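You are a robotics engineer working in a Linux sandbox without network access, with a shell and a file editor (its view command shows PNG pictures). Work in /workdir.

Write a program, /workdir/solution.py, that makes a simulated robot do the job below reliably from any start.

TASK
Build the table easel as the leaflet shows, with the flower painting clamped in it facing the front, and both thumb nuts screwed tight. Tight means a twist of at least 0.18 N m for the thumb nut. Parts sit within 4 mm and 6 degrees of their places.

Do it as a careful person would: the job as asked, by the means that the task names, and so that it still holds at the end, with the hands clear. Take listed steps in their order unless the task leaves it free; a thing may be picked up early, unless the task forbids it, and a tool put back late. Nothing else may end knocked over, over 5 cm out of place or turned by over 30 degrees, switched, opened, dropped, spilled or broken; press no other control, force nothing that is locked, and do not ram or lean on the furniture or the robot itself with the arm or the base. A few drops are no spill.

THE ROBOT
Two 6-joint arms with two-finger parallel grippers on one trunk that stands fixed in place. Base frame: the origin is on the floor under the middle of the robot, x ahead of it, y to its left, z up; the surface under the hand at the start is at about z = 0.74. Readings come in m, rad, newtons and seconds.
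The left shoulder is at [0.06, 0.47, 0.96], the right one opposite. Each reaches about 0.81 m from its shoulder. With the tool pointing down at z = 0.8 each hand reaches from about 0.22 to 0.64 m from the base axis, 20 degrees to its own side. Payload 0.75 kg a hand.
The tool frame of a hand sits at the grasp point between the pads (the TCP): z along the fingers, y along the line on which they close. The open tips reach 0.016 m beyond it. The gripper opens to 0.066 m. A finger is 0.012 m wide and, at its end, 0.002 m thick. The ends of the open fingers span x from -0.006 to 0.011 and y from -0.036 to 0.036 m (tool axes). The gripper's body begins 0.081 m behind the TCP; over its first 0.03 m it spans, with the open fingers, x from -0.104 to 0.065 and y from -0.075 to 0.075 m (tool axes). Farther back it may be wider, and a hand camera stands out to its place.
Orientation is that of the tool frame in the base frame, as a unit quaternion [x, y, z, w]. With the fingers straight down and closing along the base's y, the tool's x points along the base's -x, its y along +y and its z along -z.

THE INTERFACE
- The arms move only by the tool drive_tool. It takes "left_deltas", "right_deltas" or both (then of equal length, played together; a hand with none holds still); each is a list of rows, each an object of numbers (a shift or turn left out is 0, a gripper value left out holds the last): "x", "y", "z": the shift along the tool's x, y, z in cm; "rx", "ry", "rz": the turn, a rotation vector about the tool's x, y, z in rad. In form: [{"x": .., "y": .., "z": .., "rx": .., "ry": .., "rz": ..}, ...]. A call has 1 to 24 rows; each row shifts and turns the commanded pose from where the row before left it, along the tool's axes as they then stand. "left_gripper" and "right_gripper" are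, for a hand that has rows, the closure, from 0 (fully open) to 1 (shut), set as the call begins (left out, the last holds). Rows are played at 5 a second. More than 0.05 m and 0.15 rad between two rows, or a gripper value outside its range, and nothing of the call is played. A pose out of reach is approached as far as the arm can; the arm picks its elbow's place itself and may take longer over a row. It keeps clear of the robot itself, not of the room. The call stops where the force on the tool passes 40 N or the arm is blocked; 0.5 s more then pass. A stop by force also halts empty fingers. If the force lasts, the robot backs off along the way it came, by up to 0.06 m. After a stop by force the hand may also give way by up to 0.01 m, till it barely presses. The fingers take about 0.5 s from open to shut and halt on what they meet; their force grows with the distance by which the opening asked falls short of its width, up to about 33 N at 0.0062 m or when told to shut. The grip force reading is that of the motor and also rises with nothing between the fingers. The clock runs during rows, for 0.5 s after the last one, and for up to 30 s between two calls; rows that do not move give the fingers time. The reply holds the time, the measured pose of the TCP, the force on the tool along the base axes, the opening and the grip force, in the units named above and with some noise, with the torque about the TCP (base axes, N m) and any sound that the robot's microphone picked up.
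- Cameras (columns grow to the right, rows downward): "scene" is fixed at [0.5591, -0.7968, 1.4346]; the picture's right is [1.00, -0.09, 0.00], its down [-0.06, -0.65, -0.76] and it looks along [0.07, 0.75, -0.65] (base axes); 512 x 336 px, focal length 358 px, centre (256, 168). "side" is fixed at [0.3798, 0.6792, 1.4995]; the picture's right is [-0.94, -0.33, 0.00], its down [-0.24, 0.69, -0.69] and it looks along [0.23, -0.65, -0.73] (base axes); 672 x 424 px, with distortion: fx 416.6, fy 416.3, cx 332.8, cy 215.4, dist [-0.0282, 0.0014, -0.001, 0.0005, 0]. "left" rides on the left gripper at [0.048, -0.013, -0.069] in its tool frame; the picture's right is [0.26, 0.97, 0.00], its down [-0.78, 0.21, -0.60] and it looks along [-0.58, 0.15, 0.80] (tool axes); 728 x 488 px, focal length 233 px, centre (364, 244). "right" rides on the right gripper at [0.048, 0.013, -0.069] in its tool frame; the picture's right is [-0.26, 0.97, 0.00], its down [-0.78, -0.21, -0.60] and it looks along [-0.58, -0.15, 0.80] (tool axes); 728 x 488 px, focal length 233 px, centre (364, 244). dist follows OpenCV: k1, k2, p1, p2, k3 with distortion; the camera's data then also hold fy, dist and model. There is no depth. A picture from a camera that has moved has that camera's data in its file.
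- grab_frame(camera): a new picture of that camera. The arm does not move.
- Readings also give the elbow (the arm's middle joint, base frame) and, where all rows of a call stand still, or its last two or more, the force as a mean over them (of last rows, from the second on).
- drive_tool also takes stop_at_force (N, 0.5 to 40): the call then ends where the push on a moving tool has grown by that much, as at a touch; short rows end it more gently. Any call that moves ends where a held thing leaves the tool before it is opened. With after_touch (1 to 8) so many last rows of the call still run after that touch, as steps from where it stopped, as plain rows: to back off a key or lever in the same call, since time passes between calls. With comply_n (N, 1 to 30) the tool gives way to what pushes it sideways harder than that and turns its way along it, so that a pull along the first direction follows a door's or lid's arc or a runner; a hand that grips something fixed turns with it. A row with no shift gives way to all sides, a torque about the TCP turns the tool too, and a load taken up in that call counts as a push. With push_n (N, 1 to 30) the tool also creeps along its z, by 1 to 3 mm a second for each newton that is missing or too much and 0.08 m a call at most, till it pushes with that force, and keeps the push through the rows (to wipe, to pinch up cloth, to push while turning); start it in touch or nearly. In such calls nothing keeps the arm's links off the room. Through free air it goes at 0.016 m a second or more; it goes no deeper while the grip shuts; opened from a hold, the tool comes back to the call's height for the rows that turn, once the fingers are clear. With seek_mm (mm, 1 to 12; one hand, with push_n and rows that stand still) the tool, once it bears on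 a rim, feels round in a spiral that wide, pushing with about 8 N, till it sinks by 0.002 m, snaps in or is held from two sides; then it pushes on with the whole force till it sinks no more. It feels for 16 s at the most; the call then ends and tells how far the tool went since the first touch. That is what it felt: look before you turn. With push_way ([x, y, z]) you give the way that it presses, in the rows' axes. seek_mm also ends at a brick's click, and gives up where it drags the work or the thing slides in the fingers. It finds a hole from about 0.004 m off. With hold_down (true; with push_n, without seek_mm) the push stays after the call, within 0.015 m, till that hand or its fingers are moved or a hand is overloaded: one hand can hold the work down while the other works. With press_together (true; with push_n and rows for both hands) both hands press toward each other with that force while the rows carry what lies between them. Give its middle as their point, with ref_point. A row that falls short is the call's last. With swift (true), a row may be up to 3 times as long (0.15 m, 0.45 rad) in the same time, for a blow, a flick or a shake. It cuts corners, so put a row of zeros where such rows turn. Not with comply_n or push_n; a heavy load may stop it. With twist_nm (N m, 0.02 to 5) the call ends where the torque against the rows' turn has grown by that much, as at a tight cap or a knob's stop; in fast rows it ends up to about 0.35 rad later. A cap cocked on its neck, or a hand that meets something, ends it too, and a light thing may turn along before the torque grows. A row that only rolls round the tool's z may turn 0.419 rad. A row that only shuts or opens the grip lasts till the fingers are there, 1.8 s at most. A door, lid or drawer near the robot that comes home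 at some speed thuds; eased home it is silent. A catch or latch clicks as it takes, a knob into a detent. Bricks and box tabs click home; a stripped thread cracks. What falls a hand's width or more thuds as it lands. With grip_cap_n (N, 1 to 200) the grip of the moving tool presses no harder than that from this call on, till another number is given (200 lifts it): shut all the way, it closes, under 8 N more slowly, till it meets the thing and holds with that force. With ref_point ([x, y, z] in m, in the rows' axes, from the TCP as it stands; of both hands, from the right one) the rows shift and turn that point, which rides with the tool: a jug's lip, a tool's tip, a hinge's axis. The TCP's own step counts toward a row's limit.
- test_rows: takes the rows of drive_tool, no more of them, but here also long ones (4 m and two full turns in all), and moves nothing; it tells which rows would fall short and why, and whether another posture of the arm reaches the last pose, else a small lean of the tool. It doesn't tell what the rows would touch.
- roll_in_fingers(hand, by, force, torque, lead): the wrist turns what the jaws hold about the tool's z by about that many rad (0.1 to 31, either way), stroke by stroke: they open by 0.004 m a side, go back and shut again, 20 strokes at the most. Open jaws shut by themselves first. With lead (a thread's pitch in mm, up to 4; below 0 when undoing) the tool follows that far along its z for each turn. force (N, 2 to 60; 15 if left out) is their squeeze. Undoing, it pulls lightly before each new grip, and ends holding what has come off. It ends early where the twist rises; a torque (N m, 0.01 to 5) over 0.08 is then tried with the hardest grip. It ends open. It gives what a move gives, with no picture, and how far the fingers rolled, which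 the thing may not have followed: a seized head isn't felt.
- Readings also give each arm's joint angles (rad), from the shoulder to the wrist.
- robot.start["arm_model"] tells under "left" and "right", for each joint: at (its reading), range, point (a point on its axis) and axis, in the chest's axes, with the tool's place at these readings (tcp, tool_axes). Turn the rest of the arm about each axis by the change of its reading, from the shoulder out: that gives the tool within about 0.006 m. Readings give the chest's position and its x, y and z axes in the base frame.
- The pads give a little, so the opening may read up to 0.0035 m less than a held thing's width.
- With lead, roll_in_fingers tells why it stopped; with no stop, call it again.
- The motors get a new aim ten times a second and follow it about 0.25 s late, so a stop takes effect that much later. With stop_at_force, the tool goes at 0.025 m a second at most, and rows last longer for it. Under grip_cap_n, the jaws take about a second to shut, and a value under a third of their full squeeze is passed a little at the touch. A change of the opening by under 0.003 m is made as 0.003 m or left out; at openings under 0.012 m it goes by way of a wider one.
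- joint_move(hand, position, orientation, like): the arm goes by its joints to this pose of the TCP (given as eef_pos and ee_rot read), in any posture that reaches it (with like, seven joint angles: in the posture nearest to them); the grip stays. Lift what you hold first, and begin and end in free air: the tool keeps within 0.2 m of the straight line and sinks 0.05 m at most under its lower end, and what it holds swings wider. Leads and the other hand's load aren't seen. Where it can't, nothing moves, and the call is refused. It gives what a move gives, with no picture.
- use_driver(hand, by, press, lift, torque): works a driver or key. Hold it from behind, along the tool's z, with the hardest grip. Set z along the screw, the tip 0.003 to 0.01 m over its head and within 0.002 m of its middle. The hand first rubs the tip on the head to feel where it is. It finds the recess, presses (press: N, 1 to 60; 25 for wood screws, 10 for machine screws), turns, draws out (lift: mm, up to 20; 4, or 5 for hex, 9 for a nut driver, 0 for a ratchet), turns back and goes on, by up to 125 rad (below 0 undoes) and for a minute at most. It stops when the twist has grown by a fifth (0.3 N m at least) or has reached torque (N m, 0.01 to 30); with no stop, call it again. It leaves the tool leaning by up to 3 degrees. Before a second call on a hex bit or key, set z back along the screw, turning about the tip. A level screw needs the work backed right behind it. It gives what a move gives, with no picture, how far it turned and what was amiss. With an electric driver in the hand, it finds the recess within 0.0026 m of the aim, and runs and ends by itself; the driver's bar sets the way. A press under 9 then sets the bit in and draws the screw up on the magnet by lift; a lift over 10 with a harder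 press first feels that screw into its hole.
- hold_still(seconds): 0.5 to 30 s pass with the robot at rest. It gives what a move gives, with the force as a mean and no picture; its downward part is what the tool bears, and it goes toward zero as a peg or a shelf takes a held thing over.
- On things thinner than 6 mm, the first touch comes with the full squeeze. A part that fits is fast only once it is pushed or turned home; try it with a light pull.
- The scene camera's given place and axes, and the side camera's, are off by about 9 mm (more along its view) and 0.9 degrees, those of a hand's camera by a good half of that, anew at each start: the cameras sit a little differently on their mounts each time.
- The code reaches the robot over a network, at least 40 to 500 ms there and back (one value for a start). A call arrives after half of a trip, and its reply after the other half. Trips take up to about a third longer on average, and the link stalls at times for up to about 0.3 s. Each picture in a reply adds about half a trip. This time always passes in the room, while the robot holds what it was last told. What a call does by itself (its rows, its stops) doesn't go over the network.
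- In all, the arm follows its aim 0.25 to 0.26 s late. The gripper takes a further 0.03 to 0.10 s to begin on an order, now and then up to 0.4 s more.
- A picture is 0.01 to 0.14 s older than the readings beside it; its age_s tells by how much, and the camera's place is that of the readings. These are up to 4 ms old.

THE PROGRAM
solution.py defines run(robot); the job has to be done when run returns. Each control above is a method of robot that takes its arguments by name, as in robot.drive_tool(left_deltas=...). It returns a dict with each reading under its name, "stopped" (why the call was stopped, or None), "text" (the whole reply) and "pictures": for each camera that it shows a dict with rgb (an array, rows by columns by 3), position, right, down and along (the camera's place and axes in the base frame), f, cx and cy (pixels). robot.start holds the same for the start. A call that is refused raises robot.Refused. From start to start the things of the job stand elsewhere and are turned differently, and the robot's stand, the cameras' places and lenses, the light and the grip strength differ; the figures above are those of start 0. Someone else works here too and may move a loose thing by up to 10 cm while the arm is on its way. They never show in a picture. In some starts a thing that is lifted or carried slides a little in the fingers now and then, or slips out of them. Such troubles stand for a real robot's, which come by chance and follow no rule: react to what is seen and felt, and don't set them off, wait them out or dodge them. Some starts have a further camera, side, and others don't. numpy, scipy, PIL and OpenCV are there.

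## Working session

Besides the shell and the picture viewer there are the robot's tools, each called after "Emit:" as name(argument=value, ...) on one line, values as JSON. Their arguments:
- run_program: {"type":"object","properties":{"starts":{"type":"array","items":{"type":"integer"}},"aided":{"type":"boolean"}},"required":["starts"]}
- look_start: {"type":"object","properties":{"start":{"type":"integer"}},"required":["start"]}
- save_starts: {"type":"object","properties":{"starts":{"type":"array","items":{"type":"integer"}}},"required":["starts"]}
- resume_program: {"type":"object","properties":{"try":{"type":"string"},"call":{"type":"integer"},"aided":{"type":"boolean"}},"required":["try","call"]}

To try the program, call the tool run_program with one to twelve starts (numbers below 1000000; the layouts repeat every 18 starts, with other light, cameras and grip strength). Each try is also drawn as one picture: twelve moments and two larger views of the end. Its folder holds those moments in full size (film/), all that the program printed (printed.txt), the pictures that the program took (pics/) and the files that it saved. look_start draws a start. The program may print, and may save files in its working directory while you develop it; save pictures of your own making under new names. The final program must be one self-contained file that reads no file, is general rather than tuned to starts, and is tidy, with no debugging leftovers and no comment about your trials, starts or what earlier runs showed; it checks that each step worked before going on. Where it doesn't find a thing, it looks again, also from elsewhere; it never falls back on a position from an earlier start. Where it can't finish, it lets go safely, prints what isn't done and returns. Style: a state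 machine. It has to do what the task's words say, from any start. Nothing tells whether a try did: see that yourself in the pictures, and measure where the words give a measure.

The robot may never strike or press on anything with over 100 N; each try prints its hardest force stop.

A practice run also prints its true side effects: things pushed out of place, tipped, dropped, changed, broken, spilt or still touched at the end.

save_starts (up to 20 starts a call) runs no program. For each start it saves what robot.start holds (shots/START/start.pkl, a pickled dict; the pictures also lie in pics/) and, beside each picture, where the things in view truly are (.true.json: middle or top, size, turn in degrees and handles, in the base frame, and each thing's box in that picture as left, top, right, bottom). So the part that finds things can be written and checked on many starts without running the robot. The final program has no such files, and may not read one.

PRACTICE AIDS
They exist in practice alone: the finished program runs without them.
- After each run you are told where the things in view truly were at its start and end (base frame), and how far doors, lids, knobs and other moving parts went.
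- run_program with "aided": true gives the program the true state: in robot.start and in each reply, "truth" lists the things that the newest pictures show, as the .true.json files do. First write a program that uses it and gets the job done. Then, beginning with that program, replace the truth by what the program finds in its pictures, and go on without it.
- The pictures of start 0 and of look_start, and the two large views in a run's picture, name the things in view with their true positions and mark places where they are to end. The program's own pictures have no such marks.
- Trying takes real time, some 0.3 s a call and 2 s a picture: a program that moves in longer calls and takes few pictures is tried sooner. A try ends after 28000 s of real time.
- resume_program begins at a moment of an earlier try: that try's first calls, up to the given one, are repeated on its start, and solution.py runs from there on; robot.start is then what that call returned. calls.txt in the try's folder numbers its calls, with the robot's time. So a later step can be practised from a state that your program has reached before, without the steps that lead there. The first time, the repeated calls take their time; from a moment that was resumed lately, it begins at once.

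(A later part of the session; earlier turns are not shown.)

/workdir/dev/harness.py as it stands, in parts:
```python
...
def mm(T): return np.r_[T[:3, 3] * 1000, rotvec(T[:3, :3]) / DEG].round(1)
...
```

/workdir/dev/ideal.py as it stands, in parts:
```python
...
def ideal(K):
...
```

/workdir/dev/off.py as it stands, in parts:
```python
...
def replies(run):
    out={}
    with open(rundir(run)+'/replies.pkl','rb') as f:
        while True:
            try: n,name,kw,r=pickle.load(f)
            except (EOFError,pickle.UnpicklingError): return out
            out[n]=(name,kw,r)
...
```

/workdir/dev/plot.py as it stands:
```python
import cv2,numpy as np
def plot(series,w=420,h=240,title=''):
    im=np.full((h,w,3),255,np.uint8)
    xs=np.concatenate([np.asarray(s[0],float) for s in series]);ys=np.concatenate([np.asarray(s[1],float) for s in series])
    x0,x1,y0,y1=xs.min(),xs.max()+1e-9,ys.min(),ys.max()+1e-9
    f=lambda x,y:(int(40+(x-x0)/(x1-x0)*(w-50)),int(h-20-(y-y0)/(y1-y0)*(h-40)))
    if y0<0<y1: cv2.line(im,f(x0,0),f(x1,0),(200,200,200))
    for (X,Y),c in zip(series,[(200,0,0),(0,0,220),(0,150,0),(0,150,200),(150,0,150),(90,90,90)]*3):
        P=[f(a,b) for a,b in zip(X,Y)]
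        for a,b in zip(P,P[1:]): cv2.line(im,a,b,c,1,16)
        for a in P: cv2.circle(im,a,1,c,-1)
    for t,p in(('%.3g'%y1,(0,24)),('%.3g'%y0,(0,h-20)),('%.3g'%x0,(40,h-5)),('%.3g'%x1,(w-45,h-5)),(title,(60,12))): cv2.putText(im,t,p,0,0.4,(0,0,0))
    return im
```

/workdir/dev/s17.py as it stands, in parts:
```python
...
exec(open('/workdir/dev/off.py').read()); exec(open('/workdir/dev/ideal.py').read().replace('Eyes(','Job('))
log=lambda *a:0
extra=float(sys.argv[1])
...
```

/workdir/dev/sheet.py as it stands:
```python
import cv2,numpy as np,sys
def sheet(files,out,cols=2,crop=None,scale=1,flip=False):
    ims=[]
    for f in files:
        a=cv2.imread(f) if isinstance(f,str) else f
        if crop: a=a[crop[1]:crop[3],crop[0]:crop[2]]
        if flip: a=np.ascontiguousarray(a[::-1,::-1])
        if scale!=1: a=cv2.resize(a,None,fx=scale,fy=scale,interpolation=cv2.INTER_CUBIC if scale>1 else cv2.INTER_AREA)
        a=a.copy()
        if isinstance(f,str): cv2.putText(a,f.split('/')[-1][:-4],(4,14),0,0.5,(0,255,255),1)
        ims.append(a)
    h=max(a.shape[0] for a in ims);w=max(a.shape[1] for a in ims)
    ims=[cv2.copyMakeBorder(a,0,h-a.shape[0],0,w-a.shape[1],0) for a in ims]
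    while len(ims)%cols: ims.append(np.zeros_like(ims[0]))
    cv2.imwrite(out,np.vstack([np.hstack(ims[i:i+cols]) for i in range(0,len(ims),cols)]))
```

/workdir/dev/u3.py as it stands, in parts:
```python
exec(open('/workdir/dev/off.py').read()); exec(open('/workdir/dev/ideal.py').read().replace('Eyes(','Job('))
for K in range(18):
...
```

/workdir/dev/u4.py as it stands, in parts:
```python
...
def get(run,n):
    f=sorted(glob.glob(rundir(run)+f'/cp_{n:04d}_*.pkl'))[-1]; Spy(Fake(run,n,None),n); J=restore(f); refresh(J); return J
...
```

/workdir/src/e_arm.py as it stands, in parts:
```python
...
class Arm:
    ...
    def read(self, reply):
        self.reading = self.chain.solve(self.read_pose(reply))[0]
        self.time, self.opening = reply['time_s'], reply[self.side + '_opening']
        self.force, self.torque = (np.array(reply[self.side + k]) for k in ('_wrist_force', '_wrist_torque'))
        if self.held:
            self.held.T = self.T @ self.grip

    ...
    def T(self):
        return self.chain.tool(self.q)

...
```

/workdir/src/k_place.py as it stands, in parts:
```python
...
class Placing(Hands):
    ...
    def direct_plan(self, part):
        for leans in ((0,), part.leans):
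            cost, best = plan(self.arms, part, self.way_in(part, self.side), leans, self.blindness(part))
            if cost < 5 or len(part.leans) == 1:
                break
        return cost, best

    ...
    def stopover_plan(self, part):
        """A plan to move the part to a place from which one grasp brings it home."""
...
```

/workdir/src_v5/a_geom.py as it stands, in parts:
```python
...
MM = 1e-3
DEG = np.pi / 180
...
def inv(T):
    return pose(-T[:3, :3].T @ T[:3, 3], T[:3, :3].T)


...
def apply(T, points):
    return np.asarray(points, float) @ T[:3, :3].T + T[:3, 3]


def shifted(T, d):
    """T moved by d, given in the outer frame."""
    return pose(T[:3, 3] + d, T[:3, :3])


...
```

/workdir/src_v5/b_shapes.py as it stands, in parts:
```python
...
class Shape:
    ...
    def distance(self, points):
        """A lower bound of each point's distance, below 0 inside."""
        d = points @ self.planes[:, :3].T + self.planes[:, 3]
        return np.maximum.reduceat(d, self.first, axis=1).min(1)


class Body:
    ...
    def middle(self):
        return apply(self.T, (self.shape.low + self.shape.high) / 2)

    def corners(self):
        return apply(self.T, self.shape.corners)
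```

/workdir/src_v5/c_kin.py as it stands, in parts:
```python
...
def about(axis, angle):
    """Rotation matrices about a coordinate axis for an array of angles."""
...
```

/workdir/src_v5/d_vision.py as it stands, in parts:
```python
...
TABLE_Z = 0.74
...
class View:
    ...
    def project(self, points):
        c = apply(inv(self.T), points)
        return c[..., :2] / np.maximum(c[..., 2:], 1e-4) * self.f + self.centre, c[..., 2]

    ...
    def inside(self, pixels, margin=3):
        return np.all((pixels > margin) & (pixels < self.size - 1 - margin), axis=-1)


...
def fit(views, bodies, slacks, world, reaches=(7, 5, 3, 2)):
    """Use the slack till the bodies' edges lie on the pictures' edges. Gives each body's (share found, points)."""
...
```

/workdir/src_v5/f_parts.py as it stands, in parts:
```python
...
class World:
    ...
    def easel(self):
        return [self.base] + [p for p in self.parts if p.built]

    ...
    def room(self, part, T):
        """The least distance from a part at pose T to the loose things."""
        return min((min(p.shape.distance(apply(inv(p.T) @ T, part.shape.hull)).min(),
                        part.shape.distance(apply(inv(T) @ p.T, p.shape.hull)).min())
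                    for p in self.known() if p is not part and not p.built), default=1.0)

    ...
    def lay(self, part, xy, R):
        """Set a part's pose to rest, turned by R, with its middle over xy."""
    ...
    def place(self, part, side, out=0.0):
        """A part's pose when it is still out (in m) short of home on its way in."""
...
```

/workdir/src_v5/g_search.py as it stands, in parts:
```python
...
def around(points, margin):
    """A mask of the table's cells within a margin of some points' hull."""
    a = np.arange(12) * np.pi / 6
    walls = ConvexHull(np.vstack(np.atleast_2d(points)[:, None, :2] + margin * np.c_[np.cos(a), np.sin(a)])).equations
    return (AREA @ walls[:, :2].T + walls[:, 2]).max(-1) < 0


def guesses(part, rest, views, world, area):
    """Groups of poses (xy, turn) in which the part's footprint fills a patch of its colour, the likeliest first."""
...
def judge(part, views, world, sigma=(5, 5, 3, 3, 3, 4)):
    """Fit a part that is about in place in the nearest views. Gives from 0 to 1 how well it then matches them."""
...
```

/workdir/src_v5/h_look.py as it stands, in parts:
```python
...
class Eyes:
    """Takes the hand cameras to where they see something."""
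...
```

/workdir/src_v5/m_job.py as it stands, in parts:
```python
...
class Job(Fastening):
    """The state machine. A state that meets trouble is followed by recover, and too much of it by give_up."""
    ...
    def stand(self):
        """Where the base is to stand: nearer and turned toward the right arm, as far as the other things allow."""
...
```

```bash
cd /workdir && cat src/l_fasten.py; cat dev/main.py dev/harness.py dev/build.sh; cat /tmp/s17a.txt /tmp/s17b.txt
```

```text
# ---------------------------------------------------------------- states: nuts and pins

TWIST = 0.3  # N m at which a stroke stops; a nut is tight from 0.18 on
PITCH = 1 * MM
PIN_REST = 300  # seconds after which the pins, which creep out under the ledge, are looked at again


class Fastening(Placing):
    def best_stroke(self, nut):
        holds = [g.T for g in grasps(nut) if g.T[1, 1] > 0 and -0.8 < g.T[2, 2] < -0.3]
        strokes = [(sweep(arm, nut, hold), arm) for arm in self.arms for hold in holds]
        stroke, arm = max(strokes, key=lambda s: min(len(s[0]), 19) - 4 * abs(s[0][0][2, 2] + 0.65)
                          + 2 * self.troubles * self.dice.random())
        spare = max(len(stroke) - 17, 0) // 2
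        return stroke[spare:len(stroke) - spare], arm

    def grip_nut(self):
        """Bring an open hand round the nut, at the start of its longest stroke."""
        nut = self.part
        nut.twist = np.eye(4)
        self.world.rebuild()
        self.stroke, self.arm = self.best_stroke(nut)
        arm, tools = self.arm, nut.T @ self.stroke
        log('stroke', arm.side, len(tools), np.arccos(-tools[0, 2, 2]) / DEG)  # dev
        out = way_out(arm, tools[0], 42 * MM, [nut])[0]
        if len(tools) < 3 or out is None:
            raise Trouble('no hand can turn the thumb nut')
        self.park(arm.other)
        arm.set_jaws(42 * MM)
        arm.travel(arm.chain.solve(shifted(tools[0], out))[0])
        arm.claim = list(arm.chain.solve(tools[::2])[0])
        self.second = self.second_eye(arm, nut.T[:3, 3] - 2 * MM * Z, 0.3 * Z)
        arm.claim = []
        for share in (0.4, 0.0):
            self.see_nut()
            arm.slide(shifted(nut.T @ self.stroke[0], out * share), 6 * MM)
        self.strokes = self.stops = 0
        return 'turn_nut'

    def see_nut(self):
        nut, views = self.part, self.both_views()
        match, error = self.locate(nut, views)
        snap('nut', views, self.world, 3, at=nut.middle(), half=110)  # dev
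        if match < 0.25:
            raise Trouble('the thumb nut does not show on its stud')
        nut.out = float(np.clip(error[2] * MM, 0, nut.fit.mouth))

    def turn_nut(self):
        """One stroke: shut, turn clockwise, open and go back. The nut is tight when it is down and stops two strokes."""
        arm, nut = self.arm, self.part
        frame = pose(nut.T[:3, 3], self.world.place(nut, nut.side)[:3, :3])
        arm.settle(frame @ self.stroke[0], (1.0, 2), frame, 3)
        before, fine = arm.T, nut.out < 1.5 * MM
        angles = np.arange(1, (len(self.stroke) - 1) * (1 + fine) + 1) * NOTCH / (1 + fine)
        tools = np.array([frame @ pose(-Z * MM) @ turn(Z, -angle) @ self.stroke[0] for angle in angles])
        arm.asked = 0
        stopped = not arm.follow(arm.chain.solve(tools)[0], False, ease=False, wait=3, twist_nm=TWIST)
        turned, span, torque = -gap(arm.T, before)[3:] @ frame[:3, 2], arm.opening, arm.torque[2]
        twisted = stopped and 'torque' in arm.halt
        arm.asked = 42 * MM
        back = [frame @ turn(Z, -angle) @ self.stroke[0] for angle in np.linspace(turned, 0, int(turned / NOTCH) + 2)]
        arm.follow(arm.chain.solve(np.array(back[1:]))[0], wait=3)
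        nut.out = max(nut.out - PITCH * turned / (2 * np.pi), 0)
        self.strokes, self.stops = self.strokes + 1, (self.stops + 1) * twisted
        log('turn', self.strokes, turned / DEG, span / MM, torque, nut.out / MM, twisted, round(arm.time))  # dev
        if abs(span - 27 * MM) > 4 * MM or stopped and not twisted:
            raise Trouble(f'a stroke on the thumb nut failed: {arm.halt or "the fingers missed it"}')
        if twisted or self.strokes % 3 == 1:
            self.see_nut()
        if self.stops > 1 and nut.out < 2 * MM:
            self.tight.append(nut)
            self.troubles, nut.out = 0, 0.0
        elif self.stops > 3 or self.strokes * angles[-1] > 20 * np.pi:
            raise Trouble(f'the thumb nut does not come down; it is {nut.out / MM:.1f} mm high')
        elif not self.pins_due(1.3):
            return 'turn_nut'
        self.let_go(arm, nut)
        self.park(arm.other)
        self.park(arm)
        return 'choose'

    def pins_due(self, patience=1.0):
        return [pin for pin in self.world.pins if pin.built and self.left.time - pin.seen > PIN_REST * patience]

    def side_view(self, pin):
        """A view of a pin from the front and one side, under the ledge."""
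        frame = self.world.upright_at(pin.side)
        points = apply(frame, np.array([(-x, 0, 64) for x in (9, 15, 21, 27)]) * MM)
        own, other = self.arms[::pin.side * (-1) ** self.troubles]
        for self.arm, distance in ((own, 0.13), (own, 0.17), (other, 0.15), (own, 0.23), (other, 0.23)):
            toward = frame[:3, :3] @ [-0.8, 1 if self.arm is self.left else -1, 0.1]
            self.park(self.arm.other)
            view = self.look(self.arm, points, distance, toward, 2 * distance + 0.05 * self.troubles, but=[pin],
                             floor=TABLE_Z + 0.05)
            if view:
                return view
        raise Trouble('no camera gets a view of the stop pin')

    def see_pin(self):
        """See how far a pin stands out."""
        pin, world, view = self.part, self.world, self.side_view(self.part)
        arm = self.arm
        if self.sight_easel(view) < 0.35:  # much of it lies in the ledge's shadow
            raise Trouble('the easel is not where it was')
        match, pin.out = standing_out(pin, view, world)
        log('pin', pin.side, arm.side, match, pin.out / MM, (apply(inv(world.upright_at(pin.side)), view.T[:3, 3]) - [0, 0, 0.067]) * 100, self.true_out(pin))  # dev
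        snap('pin', [view], world, 4, at=pin.middle(), half=70)  # dev
        if match < 0.35:
            raise Trouble('the stop pin does not show in its hole')
        if pin.out > ((0.6 if self.inspected else 1.2) + 0.5 * self.pokes) * MM:
            if self.pokes < 5 and self.all_pokes < 24:
                return 'press_pin'
            print(f'A stop pin still stands {pin.out / MM:.0f} mm out.')
        pin.seen, self.pokes, self.troubles = arm.time, 0, 0
        self.park(arm)
        return 'choose'

    def best_poke(self, pin):
        frame, (poses, faults), best = self.world.upright_at(pin.side), pokes(), (np.inf, None, None)
        tools = np.stack([frame @ pose(-X * out * MM) @ poses for out in (0, 8, 16, 26)], axis=1)
        for arm in self.arms:
            askew = 1 - unit((frame[:3, 3] - arm.chain.shoulder) * [1, 1, 0]) @ frame[:3, 0]
            chance = 0.5 * (self.troubles + self.pokes) * (self.dice.random(len(poses)) + self.dice.random())
            costs = awkwardness(arm, tools) + faults + 3 * askew + chance
            for k in np.argsort(costs):
                if costs[k] < best[0]:
                    room = arm.clearance(arm.chain.solve(tools[k])[0], 0, [pin], False, False, 9 * MM).min()
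                    best = min(best, (costs[k] + cramp(room + 1 * MM), arm, poses[k]), key=lambda b: b[0])
        return best

    def press_pin(self):
        """Press a pin home with the tips of the shut fingers, stirring a little so that it does not jam."""
        pin, world = self.part, self.world
        cost, arm, poke = self.best_poke(pin)
        log('poke', pin.side, arm and arm.side, cost, poke is not None and poke[:3, :3].T.ravel())  # dev
        if cost == np.inf:
            raise Trouble('no finger can reach the stop pin')
        self.pokes, self.all_pokes = self.pokes + 1, self.all_pokes + 1
        self.arm, clear = arm, max(pin.out / MM + 6, 12)

        def tool(out, y=0.0, z=0.0):
            return world.upright_at(pin.side) @ pose(np.array([-out, y, z]) * MM) @ poke

        def tip():
            return (apply(inv(world.upright_at(pin.side)) @ arm.T @ inv(poke), HEAD) - HEAD) / MM

        self.park(arm.other)
        self.park(arm)
        arm.set_jaws(0)
        arm.travel(arm.chain.solve(tool(26))[0])
        for out in (26, clear + 2):
            arm.settle(tool(out), (2, 2))
            self.watch(arm, [arm.view()])
        for out in np.linspace(clear - 2, pin.out / MM - 1.5, 5):
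            arm.follow([arm.chain.solve(tool(out))[0]], out > pin.out / MM + 2, ease=False)
            log('  poke', out, tip())  # dev
        push = 0.0
        for k in range(10):
            before = tip()
            if before[0] > 2 or abs(before[1]) > 5:
                break
            push = min(push + 1.5, 7)
            q = arm.chain.solve(tool(-before[0] - 1.5 - push / 3, 0, before[2] / 2 + 1 + (-1) ** k))[0]
            arm.follow([arm.bearing(q, push * world.upright_at(pin.side)[:3, 0])], False, ease=False)
            log('  stir', push, tip())  # dev
            push -= 1.5 * (tip()[0] - before[0] > 1) + 1.5 * (tip()[1] * np.sign(arm.chain.shoulder[1]) > 2)
        arm.slide(tool(26), 6 * MM)
        self.park(arm)
        return 'see_pin'

    def true_out(self, pin):  # dev
        T = self.robot.truth  # dev
        T = (T['things'] if isinstance(T, dict) else T) or []  # dev
        b = [x for x in T if x['name'] == 'easel base']  # dev
        D = [(np.array(x['centre']) - b[0]['centre']) @ about(2, (b[0]['yaw'] + 90) * DEG) / MM for x in T if b and x['name'] == 'stop pin']  # dev
        return [round(float(-d[0] - 1), 1) for d in D if d[1] * pin.side > 0], b and (b[0]['centre'][:2], b[0]['yaw'])  # dev
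def run(robot):
    robot, job = resumed(robot)
    stop = open('/workdir/dev/stop.txt').read().split()
    if job is None: job = Job(robot)
    else: refresh(job)
    first = True; before = job.setbacks; t0 = time.process_time()
    while job.state:
        name = '%s%d' % (job.state, 10 - len(job.steps))
        if name in stop and not first: break
        if job.setbacks - before > int(stop[0]): break
        if job.state != 'turn_nut': log('==', name, 't=%d' % job.left.time)
        job.step()
        first = False
        if job.state in ('choose', 'recover', 'enter', 'release', 'carry', 'set_down', 'inspect') or job.state == 'turn_nut' and job.strokes % 8 == 0:
            keep = job.views; job.views = job.views[:0 if all(p.T is not None for p in job.world.parts) else 30]
            for v in job.views: v.__dict__.pop('image', None)
            checkpoint(job, '%s%d' % (job.state, 10 - len(job.steps))); job.views = keep
    log('END', job.state, 'setbacks', job.setbacks, 't=%d' % job.left.time, 'cpu %d' % (time.process_time() - t0))


# ================================================================ DEV HARNESS (not part of the final program)
import pickle, time, os, sys, traceback, io
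np.set_printoptions(precision=1, suppress=True, linewidth=170)
_LOG = open('log.txt', 'a') if not globals().get('OFFLINE') else sys.stdout
_ROBOT = [None]
def log(*a):
    r = _ROBOT[0]
    a = [round(float(x), 2) if isinstance(x, (float, np.floating)) else x for x in a]
    print('[%d]' % (r.count if r else 0), *a, file=_LOG, flush=True)
def mm(T): return np.r_[T[:3, 3] * 1000, rotvec(T[:3, :3]) / DEG].round(1)
class Spy:
    def __init__(s, robot, count=0):
        s.robot, s.start, s.Refused, s.count, s.last = robot, robot.start, robot.Refused, count, robot.start
        s.out = open('replies.pkl', 'wb') if not globals().get('OFFLINE') else None
        s.store('start', {}, robot.start); _ROBOT[0] = s; s.truth = robot.start.get('truth')
    def store(s, name, kw, r):
        s.key = _key(r)
        if s.out is None: return
        r = dict(r)
        if r.get('pictures'):
            r['pictures'] = {c: dict(p, rgb=cv2.imencode('.png', p['rgb'], [cv2.IMWRITE_PNG_COMPRESSION, 1])[1]) for c, p in r['pictures'].items()}
        pickle.dump((s.count, name, kw, r), s.out); s.out.flush()
    def __getattr__(s, name):
        f = getattr(s.robot, name)
        def call(**kw):
            r = f(**kw); s.count += 1; s.store(name, kw, r)
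            if 'truth' in r: s.truth = r['truth']
            if 'time_s' in r: s.last = r
            if r.get('stopped') or any('out of reach' in k for k in r): log('STOP', name, r.get('stopped') or [k for k in r if 'out of reach' in k])
            if any('sound' in k or 'hear' in k or 'microphone' in k for k in r): log('SOUND', {k: v for k, v in r.items() if 'sound' in k or 'hear' in k or 'microphone' in k})
            return r
        return call
_SHAPES = {k: v for k, v in list(globals().items()) if isinstance(v, Shape)}
class _P(pickle.Pickler):
    def persistent_id(s, o):
        if isinstance(o, Spy): return ('robot',)
        if isinstance(o, Shape):
            for k, v in _SHAPES.items():
                if v is o: return ('shape', k)
            for k, v in FINGERS.items():
                if v is o: return ('finger', k)
        if isinstance(o, type) and globals().get(o.__name__) is o and o.__module__ == Body.__module__: return ('class', o.__name__)
class _U(pickle.Unpickler):
    def persistent_load(s, k):
        return _ROBOT[0] if k[0] == 'robot' else FINGERS[k[1]] if k[0] == 'finger' else globals()[k[1]]
def _key(r):
    return 'left_eef_pos' in r and '_'.join('%d' % round(1e4 * v) for v in [r['time_s'] / 1000, *r['left_eef_pos'], *r['right_eef_pos']])
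def checkpoint(obj, name):
    if globals().get('OFFLINE'): return
    if not _ROBOT[0].key: _ROBOT[0].hold_still(seconds=0.5)
    with open('cp_%04d_%s@%s.pkl' % (_ROBOT[0].count, name, _ROBOT[0].key), 'wb') as f: _P(f).dump(obj)
def resumed(robot):
    """(spy, state or None)"""
    import glob
    if robot.start.get('time_s') == 0: return Spy(robot), None
    vec = lambda k: np.array(k.split('_'), float) * [3, 1, 1, 1, 1, 1, 1]
    found = glob.glob('/workdir/runs/*/cp_*@*.pkl')
    d = {f: round(norm(vec(f.split('@')[1][:-4]) - vec(_key(robot.start)))) for f in found}
    f = min(found, key=lambda f: (d[f], os.path.dirname(f), os.path.getmtime(f)))
    assert d[f] < 40, ('no checkpoint for this moment', f, d[f])
    spy = Spy(robot, int(os.path.basename(f)[3:7])); log('resumed', f, d[f])
    return spy, restore(f)
def snap(name, views, world, scale=1, cols=2, at=None, half=100, **kw):
    ims = []
    for v in views:
        crop = None
        if at is not None:
            c = np.clip(v.project(at[:3])[0], half, v.size - half); crop = (c[0] - half, c[1] - half, c[0] + half, c[1] + half)
        ims.append(draw(v, world.known(), scale, crop=crop, **kw))
    if not ims: return
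    h = min(i.shape[0] for i in ims)
    cv2.imwrite('%04d_%s.jpg' % (_ROBOT[0].count, name), np.hstack([i[:h] for i in ims]))
def restore(path):
    with open(path, 'rb') as f: return _U(f).load()
_view = Arm.view
def _numbered(s):
    v = _view(s); v.n = _ROBOT[0].count; return v
Arm.view = _numbered
def refresh(E):
    """new static part data into a restored world"""
    fresh = World(); names = [p.name for p in fresh.parts]; E.world.parts.sort(key=lambda p: names.index(p.name))
    for k, v in fresh.__dict__.items(): E.world.__dict__.setdefault(k, v)
    for p, n in zip(E.world.parts, fresh.parts):
        for k, v in n.__dict__.items():
            if k in ('grips', 'alike', 'rests', 'shape', 'material', 'fit', 'play', 'halves', 'leans') or k not in p.__dict__: setattr(p, k, v)
    for a in E.arms:
        out, sight = (unit([1, -k * np.sign(a.chain.shoulder[1]), 0]) for k in (0.25, 1.6))
        a.rest = a.chain.solve(pose(a.chain.shoulder + 0.33 * out + 0.08 * Z, np.column_stack([-sight, np.cross(sight, -Z), -Z])))[0]
        c = Chain(_START0['arm_model'][a.side], np.zeros(3)); a.chain.low, a.chain.high = c.low, c.high
_START0 = pickle.load(open('/workdir/shots/0/start.pkl', 'rb'))

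_refresh = refresh
def refresh(E):
    _refresh(E)
    if isinstance(E, Job):
        for k, v in dict(pokes=0, counter=np.zeros(3), all_pokes=0, inspected=False, sought=[], aside=np.eye(4)).items(): E.__dict__.setdefault(k, v)
#!/bin/bash
# build.sh            -> final (lines ending in "# dev" removed)
# build.sh dev/main.py -> with harness
cd /workdir
if [ $# -gt 0 ]; then cat src/*.py dev/harness.py dev/draw.py "$@" > solution.py; else cat src/*.py | grep -v '# dev$' > solution.py; fi
python -m py_compile solution.py && wc -l solution.py
0 [559.   7.] 22.0 room22 ght:r0.2 ght:r0.3 pin:r1.3 pin:r1.0 dge:l1.5 ing:l11.0L/9.9(2.2) amp:l1.5 ail:l3.2 nut:r1.5 nut:r1.3 r11 l13 p2.1r p2.7r 12s
9 [559.  33.] 22.0 room19 ght:r0.3 ght:r0.5 pin:r1.7 pin:r2.0 dge:l1.6 ing:l8.5L/6.8(2.2) amp:l1.8 ail:l3.7 nut:r3.2 nut:r1.4 r9 l15 p4.2r p2.0r 9s
```

```bash
cd /workdir && cat dev/u4.py dev/u9.py | head -70; ls runs/056_start125 | grep -v jpg | tail -40; grep -n "TROUBLE\|^\[[0-9]*\] seek\|SOUND" runs/056_start125/log.txt | head -40
```

```text
exec(open('/workdir/dev/off.py').read())
def get(run,n):
    f=sorted(glob.glob(rundir(run)+f'/cp_{n:04d}_*.pkl'))[-1]; Spy(Fake(run,n,None),n); J=restore(f); refresh(J); return J
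if __name__=='__main__':
  for run,n in (('044_start5',547),('044_start5',977),('044_start11',568)):
    J=get(run,n); pin,world,arm=J.part,J.world,J.arm
    frame = world.upright_at(pin.side)
    toward = frame[:3, :3] @ [-0.8, 1 if arm is J.left else -1, 0.1]
    points = apply(frame, np.array([(-x, 0, 64) for x in (9, 15, 21, 27)]) * MM)
    for dist,spread in ((0.13,0.25),(0.13,0.5),(0.18,0.4),(0.1,0.4)):
        t=time.process_time(); V=list(islice(J.vantages(arm,points,dist,toward,spread,but=[pin],floor=TABLE_Z+0.05),3))
        print(run,n,pin.side,arm.side,dist,spread,len(V),[arm.route(q) is not None for q in V],[(unit(apply(inv(frame),(arm.chain.tool(q)@arm.mount)[:3,3])-[0,0,.067])*10).round() for q in V],round(time.process_time()-t,1))
  for run,n in (('044_start11',1015),('044_start11',1057)):
    J=get(run,n)
    for a in J.arms: print(n,a.side,(a.q/DEG).round(),mm(a.T),a.clearance(a.q)/MM,a.clearance(a.rest)/MM,a.opening,a.route(a.rest) is not None)
exec(open('/workdir/dev/u4.py').read().split("if __name__")[0])
def last_views(J,run,n):
    R=replies(run); views=[]
    ks=[k for k in range(n-3,n+1) if R[k][0]=='grab_frame'][-1-bool(J.second):]
    for k in ks:
        a=[a for a in J.arms if a.side==R[k][1]['camera']][0]
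        v=View(decode(R[k][2])['pictures'][a.side],a.T@a.mount,a.gain); v.riders,v.others=a.gripper(inv(a.mount))[:2],a.other.gripper(a.other.T); v.arm=a; v.reading=a.reading; v.truth=R[k][2].get('truth'); views.append(v)
    return views
def dots(v,world,bodies,scale,at,half):
    c=np.clip(v.project(at[:3])[0],half,v.size-half).astype(int); o=c-half
    im=cv2.resize(v.rgb[o[1]:o[1]+2*half,o[0]:o[0]+2*half,::-1],None,fx=scale,fy=scale,interpolation=cv2.INTER_CUBIC).copy()
    for b in bodies:
        O=Outline(v,b,world.known())
        if len(O)<3: continue
        O.match(2); r=O.misfit()[0]; px=v.project(apply(b.T,O.points))[0]
        for p,ri,s in zip(px,r,O.strength): cv2.circle(im,tuple(((p-o+0.5)*scale).astype(int)),2,(0,255,0) if s>0 and abs(ri)<1 else (0,255,255) if s>0 else (0,0,255),-1)
    return im
if __name__=='__main__':
    ims=[]
    for run,n in (('045_start15',709),('045_start13',826),('045_start16',792),('044_start6',730)):
        J=get(run,n); V=last_views(J,run,n); J.watch(J.arm,V); v=V[1]
        m=min(J.mouths(J.part),key=lambda p:norm(p-v.T[:3,3]))-10*MM*Z
        ims.append(dots(v,J.world,J.world.easel()+[J.part],4,m,85))
    cv2.imwrite('/workdir/v/a.png',np.vstack([np.hstack(ims[:2]),np.hstack(ims[2:])]))
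cp_0813_choose9@15820_3906_3926_10420_3894_-3909_10420.pkl
cp_0825_turn_nut9@16052_4979_799_10312_4813_-436_10208.pkl
cp_0853_turn_nut9@16970_4976_797_10275_4802_-425_10213.pkl
cp_0893_turn_nut9@18032_4988_806_10250_4801_-425_10214.pkl
cp_0915_choose9@18646_3912_3936_10406_3884_-3913_10413.pkl
cp_0946_choose9@19516_3945_3908_10409_3886_-3906_10408.pkl
cp_0951_choose9@19683_3940_3912_10414_3899_-3901_10406.pkl
cp_0958_turn_nut9@19845_5028_802_10220_3895_-3907_10403.pkl
cp_0974_choose9@20141_3906_3930_10407_3892_-3907_10399.pkl
cp_0980_choose9@20287_3902_3934_10407_4825_-3034_8096.pkl
cp_0992_carry9@20542_3900_3936_10410_4380_-2778_7953.pkl
cp_0995_recover9@20619_3899_3936_10411_5026_-1169_9416.pkl
cp_1000_choose9@20716_3899_3937_10412_4494_53_9390.pkl
cp_1007_choose9@20917_3899_3937_10413_4732_-3833_8481.pkl
cp_1013_choose9@21079_3899_3938_10414_2421_-1889_8716.pkl
cp_1018_choose9@21219_3899_3938_10414_4789_-1858_8631.pkl
cp_1024_choose9@21399_3899_3938_10414_3106_-2900_8435.pkl
cp_1031_choose9@21606_3898_3937_10417_5988_-1039_9470.pkl
cp_1038_choose9@21881_3897_3937_10417_4115_-1521_8339.pkl
cp_1046_choose9@22148_3584_427_8420_3907_-3916_10428.pkl
cp_1055_choose9@22523_7170_2845_8806_3910_-3913_10440.pkl
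cp_1063_choose9@22811_3902_3935_10410_6275_-3323_8476.pkl
cp_1070_choose9@23099_5869_1698_8373_3898_-3903_10398.pkl
cp_1078_choose9@23373_3913_3940_10396_4836_-3916_8463.pkl
cp_1084_choose9@23616_3913_3943_10401_6073_-1292_8522.pkl
cp_1093_choose9@23949_6258_1562_8337_3897_-3907_10421.pkl
cp_1099_choose9@24178_4554_2126_8645_3895_-3908_10425.pkl
cp_1105_choose9@24419_3917_3933_10397_4591_-2845_8503.pkl
cp_1109_choose9@24582_3914_3936_10397_5398_-1114_8397.pkl
cp_1114_choose9@24778_3912_3938_10398_4789_-2924_8528.pkl
cp_1120_choose9@25011_3911_3939_10400_4219_-471_8707.pkl
cp_1126_choose9@25246_3912_3938_10403_3668_-3769_8418.pkl
cp_1133_choose9@25514_3911_3938_10404_2893_-3795_8360.pkl
film
film.png
log.txt
pics
printed.txt
replies.pkl
solution.py
337:[557] TROUBLE the clamp has left the fingers
341:[561] seek clamp [512.5 297.8 749. ] ba91 up65 cl95 he99 ra130 th95 th91
415:[657] TROUBLE the head rail has slid to the very tips of the fingers
600:[995] SOUND {'heard': 'thud'}
601:[995] TROUBLE the thumb nut has left the fingers
607:[1006] seek thumb nut [ 446.4 -297.6  748.7] ba91 up65 ra130 th0
610:[1012] seek thumb nut [ 320.7 -194.7  737.6] ba91 up65 ra130 th0
613:[1017] seek thumb nut [487.5 -95.  760. ] ba91 up65 ra130 th0
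616:[1023] seek thumb nut [ 329.5 -357.4  738.8] ba91 up65 ra130 th0
619:[1030] seek thumb nut [630. -80. 760.] ba91 up65 ra130 th0
622:[1037] seek thumb nut [ 470. -165.  760.] ba91 up65 ra130 th0
625:[1045] seek thumb nut [432.5  37.5 760. ] ba91 up65 ra130 th0
628:[1054] seek thumb nut [766.1 341.2 763.6] ba91 up65 ra130 th0
631:[1062] seek thumb nut [ 652.5 -287.5  760. ] ba91 up65 ra130 th0
634:[1069] seek thumb nut [597.5  87.5 760. ] ba91 up65 ra130 th0
637:[1077] seek thumb nut [ 490.  -427.5  760. ] ba91 up65 ra130 th0
640:[1083] seek thumb nut [ 645. -155.  760.] ba91 up65 ra130 th0
643:[1092] seek thumb nut [657.5 105.  760. ] ba91 up65 ra130 th0
646:[1098] seek thumb nut [470. 270. 760.] ba91 up65 ra130 th0
649:[1104] seek thumb nut [ 435. -225.  760.] ba91 up65 ra130 th0
652:[1108] seek thumb nut [567.5 -25.  760. ] ba91 up65 ra130 th0
655:[1113] seek thumb nut [ 497.5 -327.5  760. ] ba91 up65 ra130 th0
658:[1119] seek thumb nut [490. -50. 760.] ba91 up65 ra130 th0
661:[1125] seek thumb nut [ 382.5 -435.   760. ] ba91 up65 ra130 th0
664:[1132] seek thumb nut [ 248.2 -323.1  755. ] ba91 up65 ra130 th0
```

```bash
cd /workdir && for r in runs/04[5-9]_* runs/05[06]_*; do n=$(grep -c "has left the fingers" $r/log.txt 2>/dev/null); [ "$n" != "0" ] && echo "$r: $(grep "has left the fingers" $r/log.txt | sed 's/TROUBLE the//; s/has left the fingers//' | tr '\n' ' ')"; done; cat /tmp/s17a.txt /tmp/s17b.txt
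```

```text
runs/045_start14: [405]  ledge  
runs/046_start1: 
runs/048_start41: [631]  head rail  
runs/050_start104: [515]  ledge  
runs/050_start105: [395]  ledge  
runs/056_start114: [372]  stop pin  
runs/056_start122: [120]  upright  
runs/056_start125: [557]  clamp  [995]  thumb nut  
runs/056_start200: [631]  head rail  
runs/056_start201: [274]  stop pin  [440]  ledge  
0 [559.   7.] 22.0 room22 ght:r0.2 ght:r0.3 pin:r1.3 pin:r1.0 dge:l1.5 ing:l11.0L/9.9(2.2) amp:l1.5 ail:l3.2 nut:r1.5 nut:r1.3 r11 l13 p2.1r p2.7r 12s
9 [559.  33.] 22.0 room19 ght:r0.3 ght:r0.5 pin:r1.7 pin:r2.0 dge:l1.6 ing:l8.5L/6.8(2.2) amp:l1.8 ail:l3.7 nut:r3.2 nut:r1.4 r9 l15 p4.2r p2.0r 9s
10 [494.   7.] 22.0 room11 ght:r0.2 ght:r0.2 pin:r1.4 pin:r0.9 dge:l2.9 ing:l1.4 amp:l1.5 ail:l3.0 nut:r1.2 nut:r1.1 r15 l17 p4.0r p2.2r 11sgrep: runs/046_start1/log.txt: No such file or directory
```

```bash
cd /workdir && sleep 100; cat /tmp/s17a.txt /tmp/s17b.txt; ps aux | grep s17 | head
```

```text
0 [559.   7.] 22.0 room22 ght:r0.2 ght:r0.3 pin:r1.3 pin:r1.0 dge:l1.5 ing:l11.0L/9.9(2.2) amp:l1.5 ail:l3.2 nut:r1.5 nut:r1.3 r11 l13 p2.1r p2.7r 12s
1 [559.   7.] 22.0 room34 ght:r0.2 ght:r0.5 pin:r1.3 pin:r0.9 dge:l1.5 ing:l6.6L/5.5(2.2) amp:l1.5 ail:l2.8 nut:r1.5 nut:r1.3 r11 l13 p2.7r p2.1r 11s
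2 [554.  45.] 22.0 room7 ght:r0.5 ght:r0.3 pin:r1.7 pin:r1.7 dge:l1.6 ing:l11.0L/10.3(2.2) amp:l1.6 ail:l5.3 nut:r5.7 nut:r1.3 l17 r7 p4.2l p3.3r 12s
3 [559.   7.] 22.0 room28 ght:r0.2 ght:r0.3 pin:r1.5 pin:r1.9 dge:l1.5 ing:l7.1L/6.0(2.2) amp:l1.5 ail:l2.8 nut:r1.5 nut:r1.3 r11 l13 p2.1r p2.7r 11s
4 [519.  45.] 22.0 room8 ght:r0.2 ght:r0.2 pin:r1.6 pin:r2.3 dge:l1.6 ing:l1.5 amp:l1.5 ail:l2.8 nut:r0.9 nut:r1.3 r11 l17 p2.1r p3.9r 11s
5 [519.  75.] 22.0 room22 ght:r1.4 ght:r0.2 pin:r1.7 pin:r0.9 dge:l1.6 ing:l0.7 amp:l1.7 ail:l1.1 nut:r6.8/0.7(0.0) nut:r1.4 r9 l17 p3.8l p2.1r 26s
6 [559.  33.] 22.0 room17 ght:r0.3 ght:r0.3 pin:r1.4 pin:r2.9 dge:l1.6 ing:l9.0L/8.1(2.2) amp:l1.8 ail:l4.5 nut:r3.1 nut:r1.2 r9 l15 p2.0r p4.2r 12s
7 [494.  49.] 22.0 room6 ght:r0.2 ght:r0.2 pin:r1.4 pin:r1.9 dge:l1.6 ing:l0.4 amp:l1.4 ail:l2.4 nut:r1.4 nut:r1.2 r13 l17 p2.2r p4.3r 11s
8 [494.  33.] 22.0 room11 ght:r0.2 ght:r0.2 pin:r1.4 pin:r1.4 dge:l2.4 ing:l1.0 amp:l1.4 ail:l2.6 nut:r1.3 nut:r1.2 r13 l17 p2.1r p4.4r 10s
9 [559.  33.] 22.0 room19 ght:r0.3 ght:r0.5 pin:r1.7 pin:r2.0 dge:l1.6 ing:l8.5L/6.8(2.2) amp:l1.8 ail:l3.7 nut:r3.2 nut:r1.4 r9 l15 p4.2r p2.0r 9s
10 [494.   7.] 22.0 room11 ght:r0.2 ght:r0.2 pin:r1.4 pin:r0.9 dge:l2.9 ing:l1.4 amp:l1.5 ail:l3.0 nut:r1.2 nut:r1.1 r15 l17 p4.0r p2.2r 11s
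11 [524. -55.] 16.0 room7 ght:r0.2 ght:r0.2 pin:r1.0 pin:r2.3 dge:l1.6 ing:l2.5 amp:l2.2 ail:l4.4 nut:r0.9 nut:r1.1 r17 l13 p2.3r p3.3r 13s
12 [519.  75.] 22.0 room10 ght:r1.4 ght:r0.2 pin:l1.7 pin:r1.3 dge:l1.5 ing:l1.5 amp:l0.9 ail:l1.4 nut:r6.9/1.0(0.0) nut:r1.4 r9 l17 p3.8l p2.1r 25s
13 [559.  49.] 22.0 room8 ght:r0.9 ght:r0.4 pin:r1.8 pin:r13.0/14.1(1.8) dge:l1.6 ing:l10.9L/10.0(2.2) amp:l1.6 ail:l2.6 nut:r10.6/0.9(0.0) nut:r1.6 r7 l17 p4.2l p3.3r 40s
agent    13454  0.0  0.0   7696  3232 ?        S    04:10   0:00 timeout 3000 python dev/s17.py 0 9 10 11 12 13 14 15 16 17
agent    13707  0.0  0.0   4320  2660 ?        S    04:12   0:00 grep s17
```

```bash
cd /workdir && cat dev/off.py | head -30; sed 's/^log=lambda \*a:0/log=lambda *a:0\nHOUSING_BALLS=np.r_[HOUSING_BALLS[:-10],HOUSING_BALLS[-2:]]/' dev/s17.py > dev/s17o.py; timeout 500 python dev/s17o.py 0 2 13 6 11; cat /tmp/s17b.txt | tail -4
```

```text
"""Offline: load src + harness; replies(run) ; replay(run, checkpoint)"""
import sys,pickle,glob,json,time,os
sys.path.insert(0,'/workdir/dev')
from sheet import sheet
from plot import plot
OFFLINE=True
for _f in sorted(glob.glob('/workdir/src/*.py'))+['/workdir/dev/harness.py','/workdir/dev/draw.py']:
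    exec(compile(open(_f).read(),_f,'exec'),globals())
def rundir(run): return sorted(glob.glob(f'/workdir/runs/*{run}'))[-1]
def replies(run):
    out={}
    with open(rundir(run)+'/replies.pkl','rb') as f:
        while True:
            try: n,name,kw,r=pickle.load(f)
            except (EOFError,pickle.UnpicklingError): return out
            out[n]=(name,kw,r)
def decode(r):
    r=dict(r)
    if r.get('pictures'): r['pictures']={c:dict(p,rgb=cv2.imdecode(p['rgb'],1)) for c,p in r['pictures'].items()}
    return r
class Done(BaseException): pass
class Fake:
    class Refused(Exception): pass
    def __init__(s,run,n=None,until=None):
        s.R=replies(run);s.n=min(s.R) if n is None else n;s.start=decode(s.R[min(s.R)][2]);s.until=until or max(s.R)
    def __getattr__(s,name):
        def call(**kw):
            s.n+=1
            if s.n>s.until: raise Done(f'end {s.n}')
            if s.R[s.n][0]!=name: raise Done(f'diverged at {s.n}: {name} vs {s.R[s.n][0]}')
2 [554.  45.] 22.0 room7 ght:r0.5 ght:r0.3 pin:r1.7 pin:r1.4 dge:l1.6 ing:l11.0L/10.3(2.2) amp:l1.6 ail:l5.3 nut:r5.7 nut:r1.3 l17 r7 p4.2l p3.3r 11s
13 [559.  49.] 22.0 room8 ght:r0.9 ght:r0.4 pin:r1.8 pin:r13.0/14.1(1.8) dge:l1.6 ing:l10.9L/10.0(2.2) amp:l1.6 ail:l2.6 nut:r10.6/0.9(0.0) nut:r1.6 r7 l17 p4.2l p3.3r 39s
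6 [559.  33.] 22.0 room17 ght:r0.3 ght:r0.3 pin:r1.4 pin:r2.9 dge:l1.6 ing:l9.0L/8.1(2.2) amp:l1.8 ail:l4.5 nut:r3.1 nut:r1.2 r9 l15 p2.0r p4.2r 13s
11 [524. -55.] 16.0 room7 ght:r0.2 ght:r0.2 pin:r1.0 pin:r1.9 dge:l1.6 ing:l2.5 amp:l2.2 ail:l4.4 nut:r0.9 nut:r1.1 r17 l13 p2.3r p3.3r 12s
14 [559.   7.] 22.0 room25 ght:r0.4 ght:r0.5 pin:r2.3 pin:r11.8/14.1(1.8) dge:l15.2L/1.4(1.4) ing:l8.7L/8.6(2.2) amp:l1.5 ail:l3.0 nut:r1.5 nut:r1.3 r11 l13 p2.1r p2.7r 31s
15 [519. -39.] 22.0 room8 ght:r0.2 ght:r0.2 pin:r0.9 pin:r1.0 dge:-inf/1.5(1.5) ing:l2.9 amp:l2.0 ail:l4.1 nut:r1.2 nut:r1.1 r13 r15 p2.9r p2.1r 15s
16 [559. -39.] 22.0 room40 ght:r0.2 ght:r0.4 pin:r0.9 pin:r16.4/20.0(1.8) dge:l1.5 ing:l6.7L/6.5(2.5) amp:l2.4 ail:l5.0 nut:r1.3 nut:r1.2 r13 l13 p2.1r p2.1r 28s
17 [519.  37.] 22.0 room8 ght:r0.2 ght:r0.2 pin:r1.4 pin:r2.7 dge:l1.6 ing:l2.4 amp:l1.5 ail:l2.9 nut:r1.5 nut:r1.2 r11 l17 p3.3r p3.2r 12s
```

```bash
cd /workdir && cat > dev/s20.py <<'E'
"""plans for tumbled parts on ideal worlds"""
exec(open('/workdir/dev/off.py').read()); exec(open('/workdir/dev/ideal.py').read().replace('Eyes(','Job('))
log=lambda *a:0
name=sys.argv[1]; rest=globals()[sys.argv[2]] if sys.argv[2] in globals() else eval(sys.argv[2])
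dice=np.random.default_rng(1)
for K in map(int,sys.argv[3:]):
    J=ideal(K); W=J.world; W.home=W.base.T; W.base.T=J.stand()
    for parts,J.side in J.steps:
        part=[p for p in parts if not p.built][0]
        if part.name==name: break
        part.built,part.side=True,J.side; part.out=part.fit.seat; part.T=W.place(part,J.side,part.out)
    start=part.middle()
    for trial in range(3):
        for _ in range(100):
            xy=(start+(W.base.middle()-start)*dice.random()*0.6)[:2]+dice.normal(size=2)*0.03
            W.lay(part,xy,about(2,dice.uniform(0,6.28))@rest[:3,:3])
            if W.room(part,shifted(part.T,Z*2*MM))>0 and part.corners()[:,2].min()<TABLE_Z+0.01 and min(p.shape.distance(apply(inv(p.T),part.corners())).min() for p in W.easel())>0.01: break
        t=time.process_time(); cost,best=J.direct_plan(part)
        s='%d %s direct %.1f %s'%(K,(xy*1000).round(),cost,best and best[0].side)
        if cost>4: s+=' stopover %.1f'%J.stopover_plan(part)[0]
        print(s,'%ds'%(time.process_time()-t),flush=True)
E
(timeout 280 python dev/s20.py "thumb nut" OVERTURNED 0 7 > /tmp/a.txt 2>&1 &); timeout 280 python dev/s20.py "thumb nut" ON_FRONT 0 7; cat /tmp/a.txt
```

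```text
0 [ 514. -264.] direct 0.0 right 0s
0 [ 520. -203.] direct 6.6 right stopover inf 8s
0 [ 484. -305.] direct 0.0 right 0s
7 [424. -66.] direct 1.5 left 1s
7 [ 399. -140.] direct 14.8 right stopover inf 8s
7 [419. -89.] direct 0.0 right 0s
0 [ 520. -203.] direct inf None stopover inf 7s
0 [ 484. -305.] direct 38.8 right stopover inf 9s
```

```bash
cd /workdir && cat > dev/u30.py <<'E'
exec(open('/workdir/dev/u4.py').read().split("if __name__")[0])
J=get('056_start125',1038); W=J.world
R=replies('056_start125'); T=[r[2]['truth'] for k,r in R.items() if k>1010 and k<1040 and r[2].get('truth')]
for t in T[-3:]:
    t=t['things'] if isinstance(t,dict) else t
    print([(x['name'],x['centre'],x.get('yaw'),x.get('tilt')) for x in t if 'nut' in x['name'] or 'board' in x['name'] or 'tray' in x['name']])
print([(v.n) for v in J.views], mm(W.boards[0].T))
t=[x for tt in T for x in (tt['things'] if isinstance(tt,dict) else tt) if 'nut' in x['name'] and x['centre'][2]<0.9][-1]; print(t)
p=np.array(t['centre']); ims=[]
for v in J.views:
    px,d=v.project(p)
    if v.inside(px,30) and d<0.3:
        c=np.clip(px,60,v.size-60).astype(int); ims.append(cv2.resize(v.rgb[c[1]-60:c[1]+60,c[0]-60:c[0]+60,::-1],None,fx=3,fy=3,interpolation=cv2.INTER_CUBIC)); print(v.n,d)
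cv2.imwrite('/workdir/v/a.png',np.hstack(ims[:4]))
E
python dev/u30.py; cat /tmp/a.txt
```

```text
[('thumb nut', [0.494, -0.144, 0.761], -56.0, 155), ('thumb nut', [0.513, 0.098, 1.002], 176.0, 0), ('upright board', [0.513, -0.229, 0.754], -94.0, 0), ('rail board', [0.525, 0.298, 0.754], -94.0, 0)]
[('thumb nut', [0.494, -0.144, 0.761], -56.0, 155), ('thumb nut', [0.513, 0.098, 1.002], 176.0, 0), ('upright board', [0.513, -0.229, 0.754], -94.0, 0), ('rail board', [0.525, 0.298, 0.754], -94.0, 0)]
[('thumb nut', [0.494, -0.144, 0.761], -56.0, 155), ('thumb nut', [0.513, 0.098, 1.002], 176.0, 0), ('upright board', [0.513, -0.229, 0.754], -94.0, 0), ('rail board', [0.525, 0.298, 0.754], -94.0, 0), ('peg picture board', [0.744, -0.415, 0.754], -90.0, 0)]
[1033, 1037, 1027, 1030, 1020, 1023, 1015, 1017, 1009, 1012, 1003, 1006] [ 498.1 -231.4  740.1   -0.    -0.2   -1.6]
{'name': 'thumb nut', 'centre': [0.494, -0.144, 0.761], 'size': [0.029, 0.029, 0.017], 'yaw': -56.0, 'tilt': 155, 'foot_top_z': [0.745, 0.777]}
1033 0.18295314661685913
1037 0.16635247263415043
1027 0.2125553126709645
1020 0.27973922973171883
1023 0.24420546435328988
1015 0.25201117502862536
1017 0.19360716661837896
1009 0.24830947130931857
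1003 0.19699583711919233
1006 0.24737326932629478
0 [ 520. -203.] direct inf None stopover inf 7s
0 [ 484. -305.] direct 38.8 right stopover inf 9s
0 [ 582. -141.] direct inf None stopover inf 7s
7 [419. -89.] direct inf None stopover inf 11s
```

View /workdir/v/a.png

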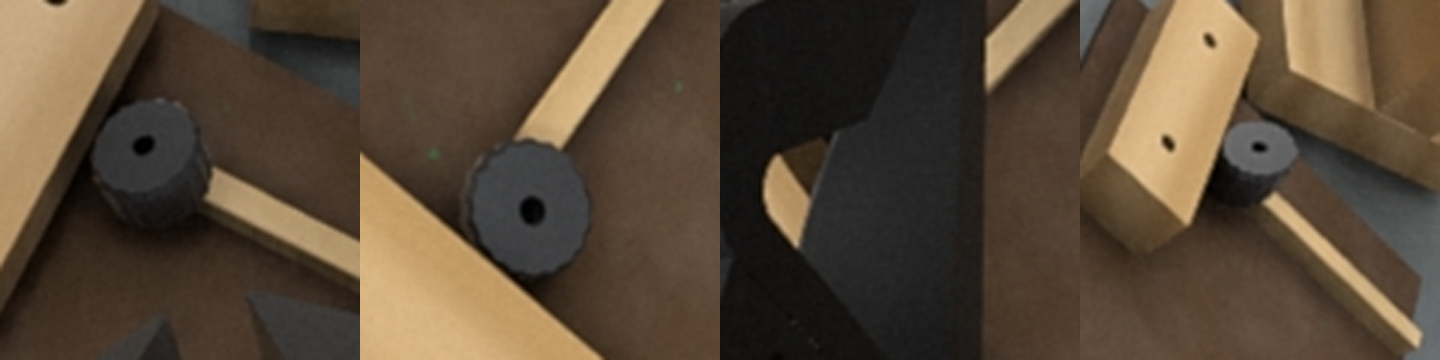

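```bash
cd /workdir && cat > dev/u31.py <<'E'
exec(open('/workdir/dev/u4.py').read().split("if __name__")[0])
J=get('056_start125',1038); W=J.world; nut=[n for n in W.nuts if n.T is None][0]; p=np.array([0.494,-0.144,0.761])
area=around(p,0.1)
def trial():
  for rest in nut.rests:
    nut.T=None
    for group in guesses(nut,rest,J.views,W,area):
        for xy,R in group[:2]:
            W.lay(nut,xy,R); z=nut.middle()[2]; s=judge(nut,J.views,W); a=nut.middle(); s2=judge(nut,J.views,W,(4,4,3,12,12,4))
            print(rest[2,2].round(),xy*1000,round(z*1000),'%.2f'%s,a*1000,'%.2f'%s2,nut.middle()*1000,np.arccos(nut.T[2,2])/DEG)
trial()
b=W.boards[0]; print(mm(b.T)); print(judge(b,J.views,W,(8,8,1,0.5,0.5,3)),mm(b.T))
trial()
E
python dev/u31.py
```

```text
1.0 [555.  -82.5] 757 0.04 [546.8 -70.3 753.6] 0.04 [549.3 -66.9 753. ] 9.481310338558647
1.0 [ 490.  -142.5] 765 0.44 [ 485.6 -144.7  762.2] 0.50 [ 483.7 -145.   764.8] 16.2761109875271
1.0 [530.  -82.5] 757 0.06 [521.4 -79.4 754.1] 0.06 [514.  -77.1 753.4] 13.290702469451404
1.0 [487.5 -77.5] 748 0.15 [477.7 -72.3 753.2] 0.07 [475.4 -68.5 755.1] 4.242236924275414
-1.0 [555.  -82.5] 757 0.13 [543.8 -74.  756.3] 0.06 [547.9 -67.5 755.6] 157.55259365843534
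-1.0 [ 490.  -142.5] 765 0.43 [ 485.2 -144.6  761.5] 0.50 [ 483.5 -145.1  763.9] 165.8104006841328
-1.0 [530.  -82.5] 757 0.14 [528.3 -78.3 754.4] 0.00 [516.3 -66.7 754. ] 162.70045808571965
-1.0 [487.5 -77.5] 748 0.10 [508.  -73.6 747.6] 0.00 [504.1 -65.1 744.2] 166.96465119154448
0.0 [ 487.5 -145. ] 770 0.27 [ 476.8 -142.9  772.5] 0.36 [ 476.9 -143.4  772.7] 99.88830928523592
0.0 [ 487.5 -145. ] 770 0.39 [ 486.1 -143.7  763. ] 0.60 [ 484.7 -144.4  762.9] 128.5626599442624
0.0 [540.  -87.5] 762 0.10 [529.9 -79.6 757.5] 0.12 [524.4 -78.4 754.2] 78.46694620009679
0.0 [540.  -87.5] 762 0.09 [527.8 -77.9 756.6] 0.08 [525.  -78.6 753.6] 72.60135841927286
0.0 [565. -90.] 763 0.16 [563.9 -80.1 759.2] 0.13 [563.6 -80.  759. ] 93.70106082828816
0.0 [565. -90.] 763 0.11 [563.6 -79.6 759.6] 0.09 [562.  -73.4 750.1] 100.48154698537721
[ 498.1 -231.4  740.1   -0.    -0.2   -1.6]
0.9038142620232172 [ 504.7 -229.1  739.9   -0.2    0.2   -3.7]
1.0 [555.  -82.5] 756 0.09 [543.3 -70.2 753.5] 0.04 [550.1 -63.9 756.1] 8.6772937901563
1.0 [530.  -82.5] 756 0.16 [528.5 -76.4 754. ] 0.00 [519.2 -66.  755. ] 17.889055997988955
1.0 [ 492.5 -142.5] 756 0.46 [ 483.8 -144.5  763.5] 0.54 [ 482.4 -144.6  764.4] 13.261569197224274
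1.0 [490.  -77.5] 756 0.11 [477.3 -72.8 754.6] 0.05 [475.7 -68.  755. ] 18.256075933410717
-1.0 [555.  -82.5] 756 0.14 [544.7 -73.3 755.9] 0.12 [550.5 -66.8 753.6] 143.0704882144377
-1.0 [530.  -82.5] 756 0.11 [524.9 -77.1 754.7] 0.12 [516.  -76.4 754. ] 169.9851459476235
-1.0 [ 492.5 -142.5] 756 0.49 [ 483.5 -144.8  762.3] 0.55 [ 483.4 -144.5  762.8] 164.3675915431928
-1.0 [490.  -77.5] 756 0.11 [477.6 -73.8 753.2] 0.13 [477.  -73.  754.4] 169.4620337721391
0.0 [ 485. -145.] 762 0.39 [ 490.1 -145.9  756.8] 0.51 [ 488.  -145.   757.3] 111.75800883474784
0.0 [ 485. -145.] 762 0.45 [ 486.7 -143.5  762. ] 0.62 [ 484.7 -144.3  762.7] 126.70687112793821
0.0 [540.  -87.5] 762 0.16 [527.9 -78.8 756.9] 0.18 [526.2 -78.1 755.8] 85.32055488627984
0.0 [540.  -87.5] 762 0.17 [529.  -77.7 756.4] 0.12 [521.5 -76.1 750.7] 68.62917204090682
0.0 [565. -90.] 762 0.15 [564.2 -80.3 761.6] 0.14 [563.6 -80.1 761.2] 75.87638870449084
0.0 [565. -90.] 762 0.12 [562.4 -79.5 758.3] 0.06 [562.6 -73.  750.9] 82.9978592655714
```

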